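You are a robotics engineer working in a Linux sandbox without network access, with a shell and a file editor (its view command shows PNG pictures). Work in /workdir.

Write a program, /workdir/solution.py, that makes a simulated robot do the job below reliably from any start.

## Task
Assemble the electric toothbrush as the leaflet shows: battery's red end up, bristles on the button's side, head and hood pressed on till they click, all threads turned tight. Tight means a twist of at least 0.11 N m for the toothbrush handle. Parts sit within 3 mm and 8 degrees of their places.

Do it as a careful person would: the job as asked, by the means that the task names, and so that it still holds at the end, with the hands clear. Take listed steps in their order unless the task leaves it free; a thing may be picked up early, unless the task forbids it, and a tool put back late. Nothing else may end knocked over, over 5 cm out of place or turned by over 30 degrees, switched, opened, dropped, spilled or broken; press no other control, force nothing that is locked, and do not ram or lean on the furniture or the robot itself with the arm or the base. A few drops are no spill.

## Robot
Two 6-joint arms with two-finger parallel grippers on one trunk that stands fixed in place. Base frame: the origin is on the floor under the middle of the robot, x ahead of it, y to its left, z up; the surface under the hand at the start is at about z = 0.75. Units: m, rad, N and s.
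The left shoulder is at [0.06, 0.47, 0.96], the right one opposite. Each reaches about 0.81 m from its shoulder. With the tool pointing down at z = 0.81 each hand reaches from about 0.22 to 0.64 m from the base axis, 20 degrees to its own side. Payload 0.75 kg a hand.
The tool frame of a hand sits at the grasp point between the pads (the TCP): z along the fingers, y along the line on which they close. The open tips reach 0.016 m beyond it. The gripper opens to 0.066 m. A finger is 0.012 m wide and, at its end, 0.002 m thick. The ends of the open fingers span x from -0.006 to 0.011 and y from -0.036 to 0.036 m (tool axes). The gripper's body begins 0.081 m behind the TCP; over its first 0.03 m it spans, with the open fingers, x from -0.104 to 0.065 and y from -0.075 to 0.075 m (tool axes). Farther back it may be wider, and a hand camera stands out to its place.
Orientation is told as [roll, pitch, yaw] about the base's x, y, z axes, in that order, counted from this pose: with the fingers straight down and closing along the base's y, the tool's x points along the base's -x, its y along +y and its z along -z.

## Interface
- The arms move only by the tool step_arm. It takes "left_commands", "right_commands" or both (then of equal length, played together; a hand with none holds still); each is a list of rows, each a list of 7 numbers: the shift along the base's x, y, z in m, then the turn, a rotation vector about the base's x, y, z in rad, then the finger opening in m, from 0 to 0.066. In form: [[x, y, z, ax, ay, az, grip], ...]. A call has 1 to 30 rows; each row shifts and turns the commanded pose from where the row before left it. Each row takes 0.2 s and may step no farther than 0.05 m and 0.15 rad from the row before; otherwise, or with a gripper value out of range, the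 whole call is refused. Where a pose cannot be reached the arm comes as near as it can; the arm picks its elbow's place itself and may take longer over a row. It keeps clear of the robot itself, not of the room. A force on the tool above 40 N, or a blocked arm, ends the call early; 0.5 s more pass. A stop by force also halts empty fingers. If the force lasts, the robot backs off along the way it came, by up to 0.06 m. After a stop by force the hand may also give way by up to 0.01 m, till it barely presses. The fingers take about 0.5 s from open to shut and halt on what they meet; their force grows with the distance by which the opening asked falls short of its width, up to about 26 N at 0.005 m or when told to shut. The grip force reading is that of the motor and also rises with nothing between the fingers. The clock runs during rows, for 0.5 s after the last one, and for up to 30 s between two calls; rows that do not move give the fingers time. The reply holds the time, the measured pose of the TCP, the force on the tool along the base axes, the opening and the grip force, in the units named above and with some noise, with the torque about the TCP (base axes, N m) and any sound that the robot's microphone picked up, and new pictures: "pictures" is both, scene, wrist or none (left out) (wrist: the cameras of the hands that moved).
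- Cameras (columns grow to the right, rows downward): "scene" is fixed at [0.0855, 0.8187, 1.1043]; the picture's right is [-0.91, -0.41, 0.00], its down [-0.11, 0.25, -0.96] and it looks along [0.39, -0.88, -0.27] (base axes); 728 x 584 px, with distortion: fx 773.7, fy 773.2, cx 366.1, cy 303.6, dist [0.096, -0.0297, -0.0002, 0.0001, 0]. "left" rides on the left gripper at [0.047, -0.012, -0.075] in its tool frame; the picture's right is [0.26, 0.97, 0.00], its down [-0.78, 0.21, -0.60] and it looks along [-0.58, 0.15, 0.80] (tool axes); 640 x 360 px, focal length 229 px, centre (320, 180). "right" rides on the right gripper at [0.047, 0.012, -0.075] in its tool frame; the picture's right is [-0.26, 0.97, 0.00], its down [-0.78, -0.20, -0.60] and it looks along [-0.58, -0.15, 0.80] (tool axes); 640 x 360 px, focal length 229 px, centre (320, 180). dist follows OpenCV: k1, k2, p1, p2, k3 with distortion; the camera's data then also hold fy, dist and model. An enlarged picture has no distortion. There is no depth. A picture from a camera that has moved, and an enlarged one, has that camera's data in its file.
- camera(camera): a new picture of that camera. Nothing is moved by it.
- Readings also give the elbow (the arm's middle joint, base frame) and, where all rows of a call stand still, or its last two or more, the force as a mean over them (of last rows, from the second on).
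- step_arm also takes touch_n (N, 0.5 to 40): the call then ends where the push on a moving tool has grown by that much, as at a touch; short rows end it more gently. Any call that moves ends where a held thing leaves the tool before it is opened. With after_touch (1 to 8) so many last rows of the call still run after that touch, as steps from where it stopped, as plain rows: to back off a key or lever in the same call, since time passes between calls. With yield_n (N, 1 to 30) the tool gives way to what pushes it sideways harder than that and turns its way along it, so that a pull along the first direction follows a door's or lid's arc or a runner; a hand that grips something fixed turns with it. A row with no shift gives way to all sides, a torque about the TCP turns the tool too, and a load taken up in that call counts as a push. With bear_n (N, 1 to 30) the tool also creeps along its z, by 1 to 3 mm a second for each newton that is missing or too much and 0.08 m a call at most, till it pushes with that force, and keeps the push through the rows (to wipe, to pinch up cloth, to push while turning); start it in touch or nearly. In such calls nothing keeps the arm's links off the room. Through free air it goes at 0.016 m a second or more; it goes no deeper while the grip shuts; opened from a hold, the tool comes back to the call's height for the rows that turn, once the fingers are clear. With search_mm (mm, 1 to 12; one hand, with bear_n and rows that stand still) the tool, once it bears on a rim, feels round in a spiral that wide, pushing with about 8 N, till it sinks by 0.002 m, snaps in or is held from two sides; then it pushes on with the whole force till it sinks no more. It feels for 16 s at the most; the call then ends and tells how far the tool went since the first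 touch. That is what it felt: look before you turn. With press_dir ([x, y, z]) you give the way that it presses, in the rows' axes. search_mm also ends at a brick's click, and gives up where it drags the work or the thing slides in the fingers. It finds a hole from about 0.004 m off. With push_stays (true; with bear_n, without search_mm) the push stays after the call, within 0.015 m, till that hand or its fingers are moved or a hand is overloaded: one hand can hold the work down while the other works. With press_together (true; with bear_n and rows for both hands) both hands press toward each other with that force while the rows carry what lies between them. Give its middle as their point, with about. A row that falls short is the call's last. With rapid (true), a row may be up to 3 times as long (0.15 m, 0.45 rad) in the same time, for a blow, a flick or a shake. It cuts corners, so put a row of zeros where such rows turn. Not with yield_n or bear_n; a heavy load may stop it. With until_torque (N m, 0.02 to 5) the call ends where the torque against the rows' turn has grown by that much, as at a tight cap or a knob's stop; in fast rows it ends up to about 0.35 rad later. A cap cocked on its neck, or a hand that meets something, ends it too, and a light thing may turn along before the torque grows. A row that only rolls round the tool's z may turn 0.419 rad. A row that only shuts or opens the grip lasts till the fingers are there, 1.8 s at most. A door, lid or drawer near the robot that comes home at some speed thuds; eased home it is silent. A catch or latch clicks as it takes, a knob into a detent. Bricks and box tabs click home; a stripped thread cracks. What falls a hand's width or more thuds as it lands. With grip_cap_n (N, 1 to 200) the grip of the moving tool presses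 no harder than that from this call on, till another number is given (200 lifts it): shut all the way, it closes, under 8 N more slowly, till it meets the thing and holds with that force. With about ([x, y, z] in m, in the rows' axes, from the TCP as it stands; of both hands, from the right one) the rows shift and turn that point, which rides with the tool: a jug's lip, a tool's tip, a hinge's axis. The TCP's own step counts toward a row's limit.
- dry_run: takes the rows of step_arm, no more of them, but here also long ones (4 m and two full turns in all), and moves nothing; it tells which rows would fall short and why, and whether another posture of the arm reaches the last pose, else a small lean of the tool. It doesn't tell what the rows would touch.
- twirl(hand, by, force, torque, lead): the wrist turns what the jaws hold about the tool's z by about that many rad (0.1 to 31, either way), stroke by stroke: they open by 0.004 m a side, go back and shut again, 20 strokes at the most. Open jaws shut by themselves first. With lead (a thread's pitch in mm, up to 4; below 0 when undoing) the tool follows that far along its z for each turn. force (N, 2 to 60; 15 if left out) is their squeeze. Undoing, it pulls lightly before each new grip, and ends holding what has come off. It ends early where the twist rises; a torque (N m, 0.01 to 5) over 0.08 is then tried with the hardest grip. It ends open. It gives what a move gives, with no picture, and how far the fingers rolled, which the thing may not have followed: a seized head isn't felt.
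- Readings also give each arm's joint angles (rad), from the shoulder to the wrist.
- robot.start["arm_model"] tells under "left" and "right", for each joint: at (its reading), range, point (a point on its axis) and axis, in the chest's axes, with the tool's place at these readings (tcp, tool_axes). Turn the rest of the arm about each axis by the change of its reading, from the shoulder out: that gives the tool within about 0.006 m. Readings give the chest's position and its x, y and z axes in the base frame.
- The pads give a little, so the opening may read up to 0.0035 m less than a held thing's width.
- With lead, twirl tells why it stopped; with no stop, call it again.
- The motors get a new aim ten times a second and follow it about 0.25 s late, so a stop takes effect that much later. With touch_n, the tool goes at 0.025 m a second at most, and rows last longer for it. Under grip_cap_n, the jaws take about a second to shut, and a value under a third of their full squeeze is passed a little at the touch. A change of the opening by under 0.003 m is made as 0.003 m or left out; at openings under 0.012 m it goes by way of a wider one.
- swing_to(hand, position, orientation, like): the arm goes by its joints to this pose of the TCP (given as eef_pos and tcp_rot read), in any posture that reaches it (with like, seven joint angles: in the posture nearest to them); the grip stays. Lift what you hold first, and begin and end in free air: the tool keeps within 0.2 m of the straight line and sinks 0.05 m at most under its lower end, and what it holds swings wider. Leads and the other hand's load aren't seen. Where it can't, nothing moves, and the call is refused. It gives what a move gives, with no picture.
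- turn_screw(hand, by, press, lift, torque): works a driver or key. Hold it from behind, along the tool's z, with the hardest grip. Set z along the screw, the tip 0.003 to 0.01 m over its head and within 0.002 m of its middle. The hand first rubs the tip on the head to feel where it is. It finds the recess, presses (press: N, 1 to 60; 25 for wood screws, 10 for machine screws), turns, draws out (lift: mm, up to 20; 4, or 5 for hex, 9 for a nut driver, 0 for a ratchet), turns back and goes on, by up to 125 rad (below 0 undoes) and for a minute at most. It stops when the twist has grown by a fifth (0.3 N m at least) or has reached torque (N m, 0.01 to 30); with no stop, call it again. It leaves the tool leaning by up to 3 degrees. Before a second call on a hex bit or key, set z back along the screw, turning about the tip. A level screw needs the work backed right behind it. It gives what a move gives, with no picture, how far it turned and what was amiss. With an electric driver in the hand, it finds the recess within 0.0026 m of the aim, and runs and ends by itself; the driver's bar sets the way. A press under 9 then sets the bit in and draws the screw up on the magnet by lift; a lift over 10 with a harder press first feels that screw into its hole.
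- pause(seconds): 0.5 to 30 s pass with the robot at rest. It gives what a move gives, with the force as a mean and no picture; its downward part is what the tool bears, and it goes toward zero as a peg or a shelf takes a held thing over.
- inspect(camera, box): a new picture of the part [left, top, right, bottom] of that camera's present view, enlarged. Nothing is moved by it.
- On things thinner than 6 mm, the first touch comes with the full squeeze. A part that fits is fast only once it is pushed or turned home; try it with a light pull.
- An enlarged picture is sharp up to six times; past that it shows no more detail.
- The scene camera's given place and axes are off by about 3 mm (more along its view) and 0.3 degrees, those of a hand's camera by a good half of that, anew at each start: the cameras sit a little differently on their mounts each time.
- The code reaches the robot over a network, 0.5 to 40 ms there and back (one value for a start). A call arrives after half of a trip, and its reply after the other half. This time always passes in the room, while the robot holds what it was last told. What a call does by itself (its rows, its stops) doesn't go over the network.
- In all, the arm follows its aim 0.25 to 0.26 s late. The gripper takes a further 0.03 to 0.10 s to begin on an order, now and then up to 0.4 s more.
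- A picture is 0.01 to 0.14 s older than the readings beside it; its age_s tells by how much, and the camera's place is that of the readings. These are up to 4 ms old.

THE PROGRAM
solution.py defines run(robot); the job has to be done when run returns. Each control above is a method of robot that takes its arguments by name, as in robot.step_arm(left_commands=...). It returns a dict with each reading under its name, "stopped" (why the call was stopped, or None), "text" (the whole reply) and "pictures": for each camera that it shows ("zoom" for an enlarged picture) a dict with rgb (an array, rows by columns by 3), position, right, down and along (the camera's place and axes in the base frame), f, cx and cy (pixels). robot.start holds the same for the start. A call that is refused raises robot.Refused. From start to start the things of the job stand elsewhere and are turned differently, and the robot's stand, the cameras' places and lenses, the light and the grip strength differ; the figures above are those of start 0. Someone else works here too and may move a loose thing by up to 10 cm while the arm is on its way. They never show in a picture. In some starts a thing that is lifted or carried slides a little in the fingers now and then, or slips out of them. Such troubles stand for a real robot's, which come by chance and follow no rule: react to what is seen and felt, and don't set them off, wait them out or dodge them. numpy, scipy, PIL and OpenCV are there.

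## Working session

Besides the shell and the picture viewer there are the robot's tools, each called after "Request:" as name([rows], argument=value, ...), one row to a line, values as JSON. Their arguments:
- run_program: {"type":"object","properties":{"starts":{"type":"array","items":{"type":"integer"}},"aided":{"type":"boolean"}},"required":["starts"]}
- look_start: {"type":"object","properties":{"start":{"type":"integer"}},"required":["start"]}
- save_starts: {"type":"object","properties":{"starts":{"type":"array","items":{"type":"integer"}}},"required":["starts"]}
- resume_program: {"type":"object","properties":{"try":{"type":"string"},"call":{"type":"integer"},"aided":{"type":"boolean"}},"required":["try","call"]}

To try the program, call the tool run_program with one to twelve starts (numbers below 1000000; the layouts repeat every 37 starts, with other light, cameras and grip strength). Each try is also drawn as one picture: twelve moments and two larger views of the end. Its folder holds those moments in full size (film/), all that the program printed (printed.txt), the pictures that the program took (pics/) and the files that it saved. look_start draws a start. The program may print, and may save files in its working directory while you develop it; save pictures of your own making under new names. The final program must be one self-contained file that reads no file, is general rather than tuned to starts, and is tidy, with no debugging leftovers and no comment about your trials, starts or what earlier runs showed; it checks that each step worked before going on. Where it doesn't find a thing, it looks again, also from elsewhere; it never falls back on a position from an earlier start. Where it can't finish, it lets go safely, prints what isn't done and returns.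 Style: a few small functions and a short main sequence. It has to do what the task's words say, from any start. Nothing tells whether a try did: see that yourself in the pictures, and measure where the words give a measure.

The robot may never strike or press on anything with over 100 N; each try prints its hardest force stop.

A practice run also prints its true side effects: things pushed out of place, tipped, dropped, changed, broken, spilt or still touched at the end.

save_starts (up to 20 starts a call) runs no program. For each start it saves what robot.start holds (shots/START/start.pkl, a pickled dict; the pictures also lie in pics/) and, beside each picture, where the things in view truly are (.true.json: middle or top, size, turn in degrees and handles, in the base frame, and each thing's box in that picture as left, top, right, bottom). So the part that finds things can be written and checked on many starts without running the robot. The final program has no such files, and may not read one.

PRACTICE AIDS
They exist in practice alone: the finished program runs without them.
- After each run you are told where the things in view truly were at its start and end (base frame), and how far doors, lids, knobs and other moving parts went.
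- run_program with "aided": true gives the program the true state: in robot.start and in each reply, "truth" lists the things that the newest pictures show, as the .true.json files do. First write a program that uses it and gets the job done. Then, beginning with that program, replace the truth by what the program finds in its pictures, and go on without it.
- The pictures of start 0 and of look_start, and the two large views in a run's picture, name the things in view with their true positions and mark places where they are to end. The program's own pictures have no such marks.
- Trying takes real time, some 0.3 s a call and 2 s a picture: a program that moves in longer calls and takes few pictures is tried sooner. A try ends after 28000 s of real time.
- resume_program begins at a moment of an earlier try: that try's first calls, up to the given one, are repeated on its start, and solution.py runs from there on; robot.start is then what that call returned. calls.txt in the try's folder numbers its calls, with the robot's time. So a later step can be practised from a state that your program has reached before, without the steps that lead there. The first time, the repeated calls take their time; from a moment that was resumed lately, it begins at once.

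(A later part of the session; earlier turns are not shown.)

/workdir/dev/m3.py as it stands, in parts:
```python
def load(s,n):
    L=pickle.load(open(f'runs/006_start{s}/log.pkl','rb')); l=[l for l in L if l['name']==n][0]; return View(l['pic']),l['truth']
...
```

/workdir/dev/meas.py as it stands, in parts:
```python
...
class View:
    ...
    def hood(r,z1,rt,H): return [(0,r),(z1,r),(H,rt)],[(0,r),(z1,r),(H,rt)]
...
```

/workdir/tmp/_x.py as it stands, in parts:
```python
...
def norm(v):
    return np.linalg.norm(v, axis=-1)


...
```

```bash
cd /workdir; python3 - <<'E'
from PIL import Image, ImageDraw
import glob, json, numpy as np, os
sites={'2001':(.425,.106),'2008':(.364,-.083),'2015':(.313,-.011),'2022':(.368,.046),'2029':(.409,.13),'2036':(.38,.068),'2043':(.375,.06),'2050':(.4,.049),'2057':(.369,.122),'2064':(.375,.031),'2071':(.376,.212)}
W=Image.new('RGB',(6*260,4*260))
k=0
for r in sorted(glob.glob('runs/06[67]_start*')):
    s=r[-4:]; out=[]
    files=sorted(glob.glob(r+'/pics/*_zoom.png'),key=lambda f:int(os.path.basename(f).split('_')[0]))
    for f in files:
        n=int(os.path.basename(f).split('_')[0])
        if not 70<n<420: continue
        c=json.load(open(f[:-3]+'json'))
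        d=np.array([*sites[s],0.80])-c['position']
        z=d@c['along']
        if z<0.1 or z>0.4 or abs(d[2])/np.linalg.norm(d)>0.8: continue
        u=c['cx']+c['f']*(d@c['right'])/z; v=c['cy']+c['f']*(d@c['down'])/z; h=0.055*c['f']/z
        im=Image.open(f).convert('RGB')
        if not(0<u<im.width and 0<v<im.height): continue
        cr=im.crop((int(u-h),int(v-h),int(u+h),int(v+h))).resize((260,260))
        a=np.asarray(cr).astype(float)[50:210,80:180]
        red=((a[...,0]>1.9*a[...,1])&(a[...,0]>1.8*a[...,2])&(a[...,0]>45)).sum()
        out.append((n,red,cr))
    good=[o for o in out if o[1]>0.45*max(x[1] for x in out)]
    print(s,[(o[0],o[1]) for o in good][-6:])
    for n,red,cr in (good[len(good)//2],good[-1]):
        ImageDraw.Draw(cr).text((4,4),f'{s} {n}',fill='yellow'); W.paste(cr,((k%6)*260,(k//6)*260)); k+=1
W.save('tmp/batt.png')
r='runs/066_start2008/pics/'
ns=[715,716,717,718,733,734,747,748,754,755,756,757]
W=Image.new('RGB',(4*420,3*330))
for i,n in enumerate(ns):
    im=Image.open(r+f'{n}_zoom.png').convert('RGB'); im.thumbnail((420,330)); ImageDraw.Draw(im).text((4,4),str(n),fill='yellow'); W.paste(im,((i%4)*420,(i//4)*330))
W.save('tmp/hood.png')
E
```

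```text
2001 [(308, np.int64(472)), (310, np.int64(492)), (322, np.int64(488)), (363, np.int64(325)), (387, np.int64(350)), (411, np.int64(344))]
2008 [(178, np.int64(404)), (182, np.int64(422)), (183, np.int64(870)), (216, np.int64(739)), (230, np.int64(751))]
2015 [(128, np.int64(682)), (241, np.int64(1079)), (255, np.int64(1062))]
2022 [(129, np.int64(440)), (170, np.int64(690)), (190, np.int64(596)), (202, np.int64(557))]
2029 [(136, np.int64(701)), (166, np.int64(712)), (178, np.int64(719)), (189, np.int64(733))]
2036 [(141, np.int64(655)), (146, np.int64(1394)), (147, np.int64(997)), (175, np.int64(919)), (186, np.int64(924))]
2043 [(282, np.int64(752)), (295, np.int64(737))]
2050 [(158, np.int64(900)), (183, np.int64(905)), (208, np.int64(918)), (223, np.int64(933)), (237, np.int64(914)), (262, np.int64(577))]
2057 [(247, np.int64(81))]
2064 [(150, np.int64(492)), (179, np.int64(422)), (205, np.int64(254)), (216, np.int64(255))]
2071 [(128, np.int64(773)), (159, np.int64(875)), (173, np.int64(870))]Traceback (most recent call last):
  File "<stdin>", line 32, in <module>
    fp = builtins.open(filename, "rb")
FileNotFoundError: [Errno 2] No such file or directory: 'runs/066_start2008/pics/715_zoom.png'
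```

View /workdir/tmp/batt.png

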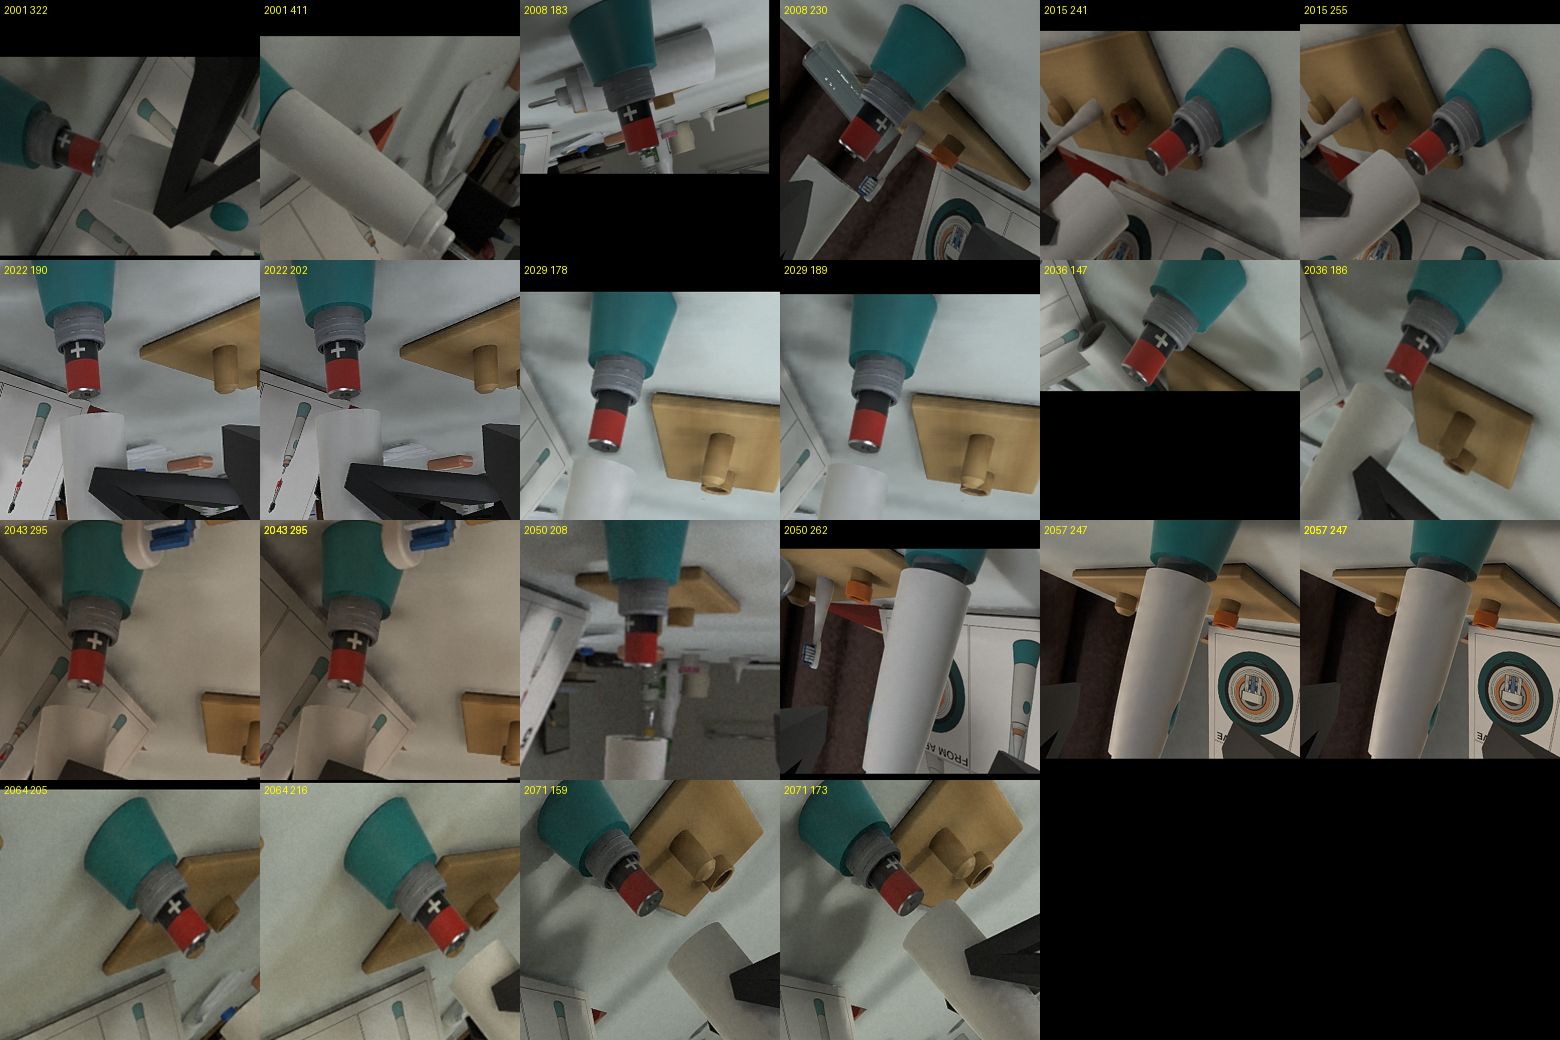

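View /workdir/tmp/hood.png

```text
The path /workdir/tmp/hood.png does not exist. Please provide a valid path.
```

```bash
cd /workdir; python3 - <<'E'
from PIL import Image, ImageDraw
import glob, os
def sheet(run,lo,hi,out,cols,w,h):
    fs=[f for f in sorted(glob.glob(run+'/pics/*_zoom.png'),key=lambda f:int(os.path.basename(f).split('_')[0])) if lo<=int(os.path.basename(f).split('_')[0])<=hi]
    W=Image.new('RGB',(cols*w,-(-len(fs)//cols)*h))
    for i,f in enumerate(fs):
        im=Image.open(f).convert('RGB'); im.thumbnail((w,h)); ImageDraw.Draw(im).text((4,4),os.path.basename(f)[:-9],fill='yellow'); W.paste(im,((i%cols)*w,(i//cols)*h))
    W.save(out)
sheet('runs/066_start2008',690,762,'tmp/hood.png',4,400,300)
sheet('runs/067_start2057',135,225,'tmp/batt.png',5,300,220)
E
```

```text
(no output)
```

View /workdir/tmp/batt.png

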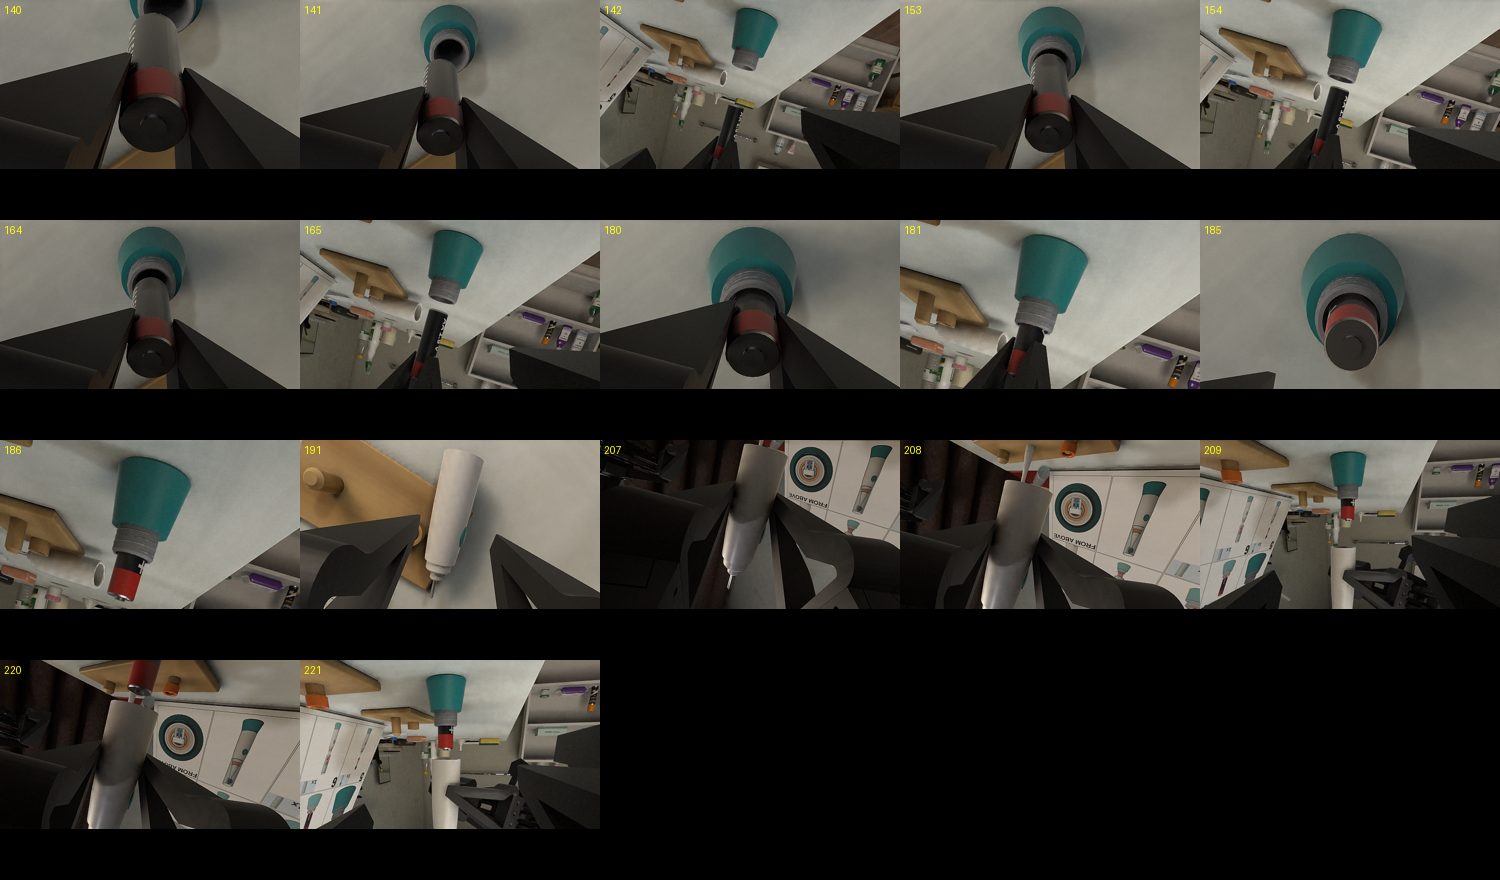

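View /workdir/tmp/hood.png

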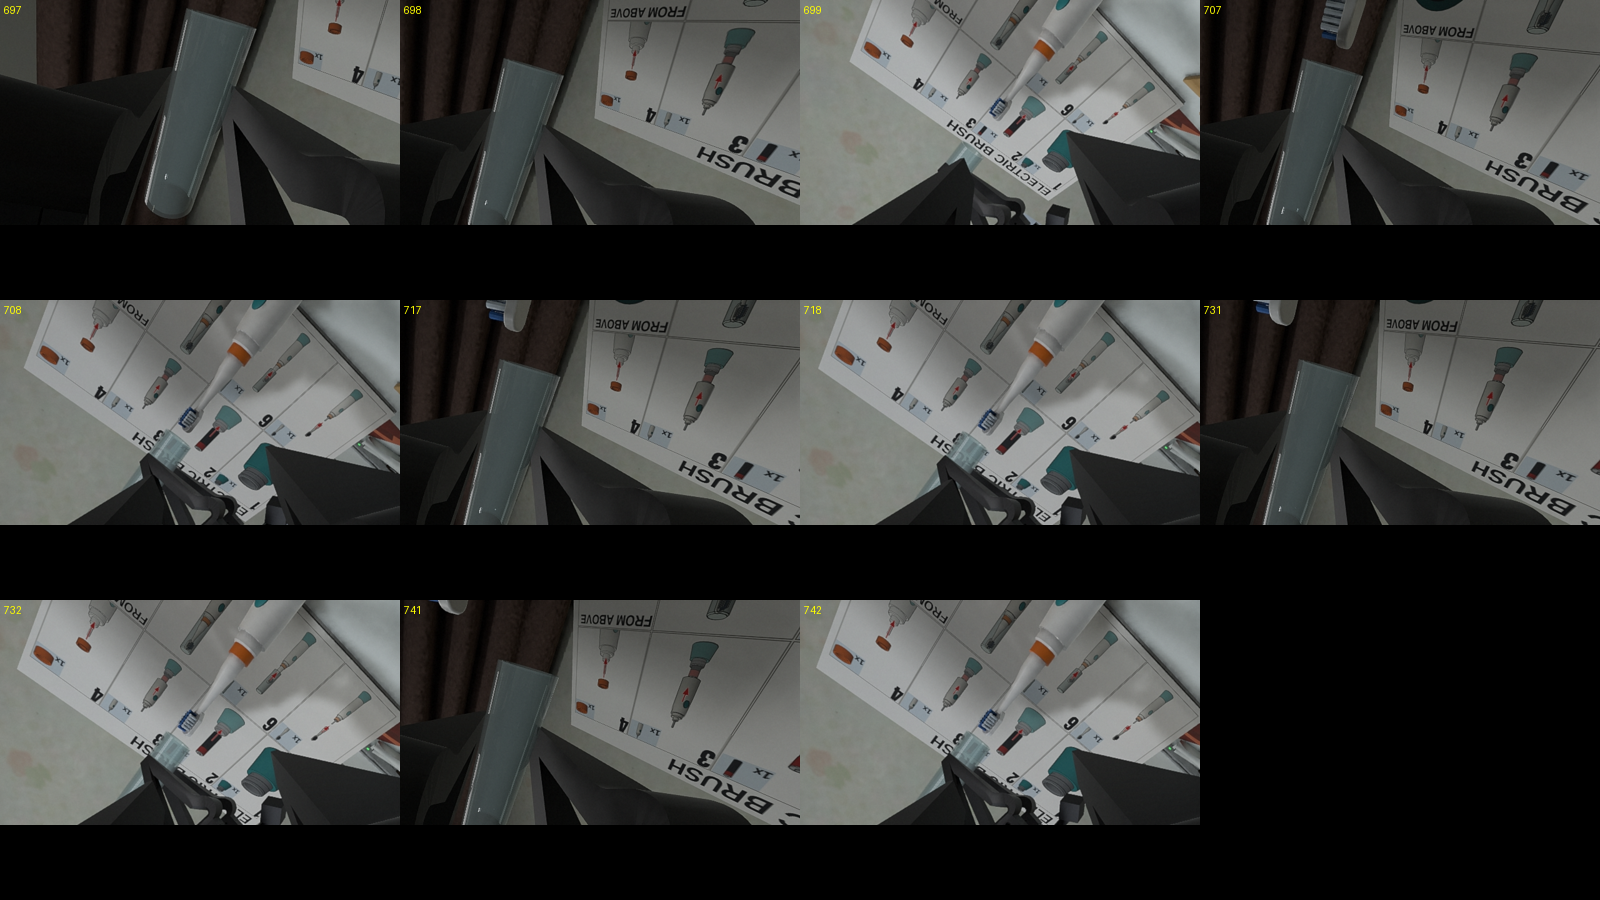

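```bash
cd /workdir; python3 - <<'E'
from PIL import Image, ImageDraw
import glob, os, json
def sheet(run,lo,hi,out,cols,w,h):
    fs=[f for f in sorted(glob.glob(run+'/pics/*_zoom.png'),key=lambda f:int(os.path.basename(f).split('_')[0])) if lo<=int(os.path.basename(f).split('_')[0])<=hi]
    W=Image.new('RGB',(cols*w,-(-len(fs)//cols)*h))
    for i,f in enumerate(fs):
        print(os.path.basename(f), json.load(open(f[:-3]+'json'))['position'])
        im=Image.open(f).convert('RGB'); im.thumbnail((w,h)); ImageDraw.Draw(im).text((4,4),os.path.basename(f)[:-9],fill='yellow'); W.paste(im,((i%cols)*w,(i//cols)*h))
    W.save(out)
sheet('runs/066_start2008',741,815,'tmp/hood.png',4,400,230)
E
sed -n '670,762p' runs/066_start2008/calls.txt | awk '{printf "%s:%s:%s ", $1,$2,substr($4,1,3)}'; echo; grep -n "def match_pair" -A32 src/*.py | cut -d- -f3- ; grep -n "^PARTS" -A10 src/j_grips.py
```

```text
741_zoom.png [0.3337, -0.0098, 0.9429]
742_zoom.png [0.0897, -0.124, 0.9111]
766_zoom.png [0.341, -0.0088, 0.9036]
767_zoom.png [0.0898, -0.124, 0.9108]
768_zoom.png [0.3408, -0.0088, 0.903]
769_zoom.png [0.0898, -0.124, 0.9108]
785_zoom.png [0.3396, -0.0091, 0.8742]
786_zoom.png [0.0899, -0.124, 0.9107]
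799_zoom.png [0.3385, -0.0096, 0.8621]
800_zoom.png [0.0899, -0.124, 0.9106]
806_zoom.png [0.3106, 0.0467, 0.858]
807_zoom.png [0.0899, -0.124, 0.9106]
808_zoom.png [0.3104, 0.047, 0.8587]
809_zoom.png [0.0899, -0.124, 0.9106]
810_zoom.png [0.3104, 0.0472, 0.8591]
811_zoom.png [0.0899, -0.124, 0.9106]
670:807.9:ste 671:808.7:ste 672:809.4:ste 673:810.2:ste 674:810.9:ste 675:811.6:ste 676:812.4:ste 677:813.1:ste 678:813.9:ste 679:814.6:ste 680:814.6:ins 681:814.7:ins 682:821.0:ste 683:821.7:ste 684:822.4:ste 685:823.2:ste 686:823.9:ste 687:824.6:ste 688:825.4:ste 689:826.1:ste 690:826.1:ins 691:826.2:ins 692:831.7:ste 693:832.5:ste 694:833.2:ste 695:833.9:ste 696:834.7:ste 697:835.4:ste 698:836.2:ste 699:836.9:ste 700:837.6:ste 701:838.4:ste 702:839.1:ste 703:839.9:ste 704:840.6:ste 705:841.3:ste 706:842.1:ste 707:842.8:ste 708:843.5:ste 709:844.3:ste 710:845.0:ste 711:845.8:ste 712:846.5:ste 713:847.2:ste 714:848.0:ste 715:848.0:ins 716:848.1:ins 717:851.5:ins 718:851.5:ins 719:854.3:ste 720:855.0:ste 721:855.7:ste 722:856.5:ste 723:857.2:ste 724:858.0:ste 725:858.7:ste 726:859.4:ste 727:860.2:ste 728:860.9:ste 729:861.7:ste 730:862.4:ste 731:863.1:ste 732:863.9:ste 733:863.9:ins 734:864.0:ins 735:868.6:ste 736:869.4:ste 737:870.1:ste 738:870.8:ste 739:871.6:ste 740:872.3:ste 741:873.1:ste 742:873.8:ste 743:874.5:ste 744:875.3:ste 745:876.0:ste 746:876.8:ste 747:876.8:ins 748:876.9:ins 749:882.6:ste 750:883.3:ste 751:884.1:ste 752:885.0:ste 753:888.8:ste 754:888.8:ins 755:888.9:ins 756:892.7:ins 757:892.7:ins 758:895.2:ins 759:895.3:ins 760:900.1:ste 761:901.5:swi 762:903.5:swi 
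src/c_vision.py:235:def match_pair(views, guides, part, base, carrier):
    """Fit those guiding cameras that show enough of the base to it, then all to a part that goes with the carrier:
    a camera or the base. Gives the supports."""
    whole, base.shape = base.shape, screened(base, part)
    guides = [view for view in guides if trace(view, base.shape, base.T[None])[3].sum() > 50]
    match(guides, base)
    base.shape, correction = whole, carrier.T @ inv(carrier.expected)
    part.T = part.expected = correction @ part.expected
    part.about = place(correction, part.about)
    options, slack = {(base, view): [base] for view in guides}, (1.5 if guides == views else 4) * MM
    for view in views:
        spread = part.root @ part.root.T + np.diag([1, 1, 1, 0, 0, 0]) * (slack * (view is not carrier)) ** 2
        options[part, view] = hunt_alone(view, part, screened(part, base), [np.linalg.cholesky(spread)])
    return settle(views, [part, base], options)
8:PARTS = {"foot": Part((35, 30), 27, 0, (), 0),
9-         "battery": Part((41, 37, 12), 14.2, 6, (45, 12), 0),
10-         "handle": Part((30, 23, 70), 27.5, 29, (65, 44, 29.5), 0),
11-         "ring": Part((4.5,), 16.5, 107, (141, 122, 110), 0),
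12-         "head": Part((20, 15), 11, 115, (141, 125), 21),
13-         "hood": Part((30, 38, 22, 50, 64), 24, 99, (189, 150, 118, 102.5), 27)}
14-TILTS = np.array([-125, -90, -70, -55, -45, -30, 0, 20, 35, 45, 55, 62, 70, 80, 90, 105, 125]) * DEG
15-SPINS = np.arange(48) * np.pi / 24
16-STAND_OFF = 60 * MM
17-PAD = np.array([3, 0, 9]) * MM
18-
```

View /workdir/tmp/hood.png

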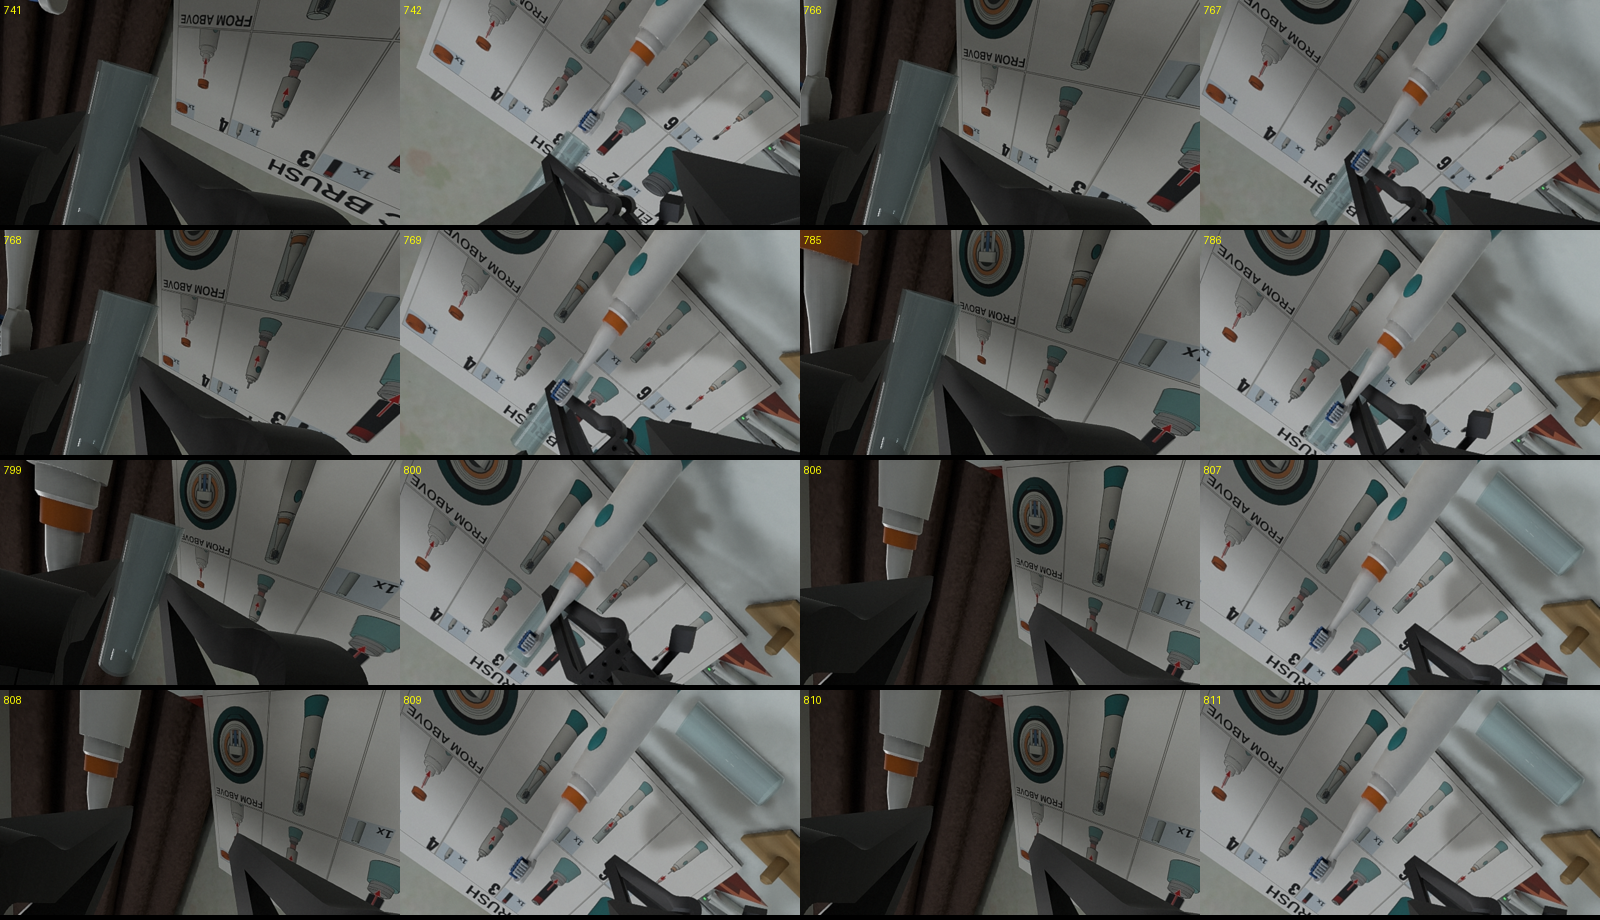

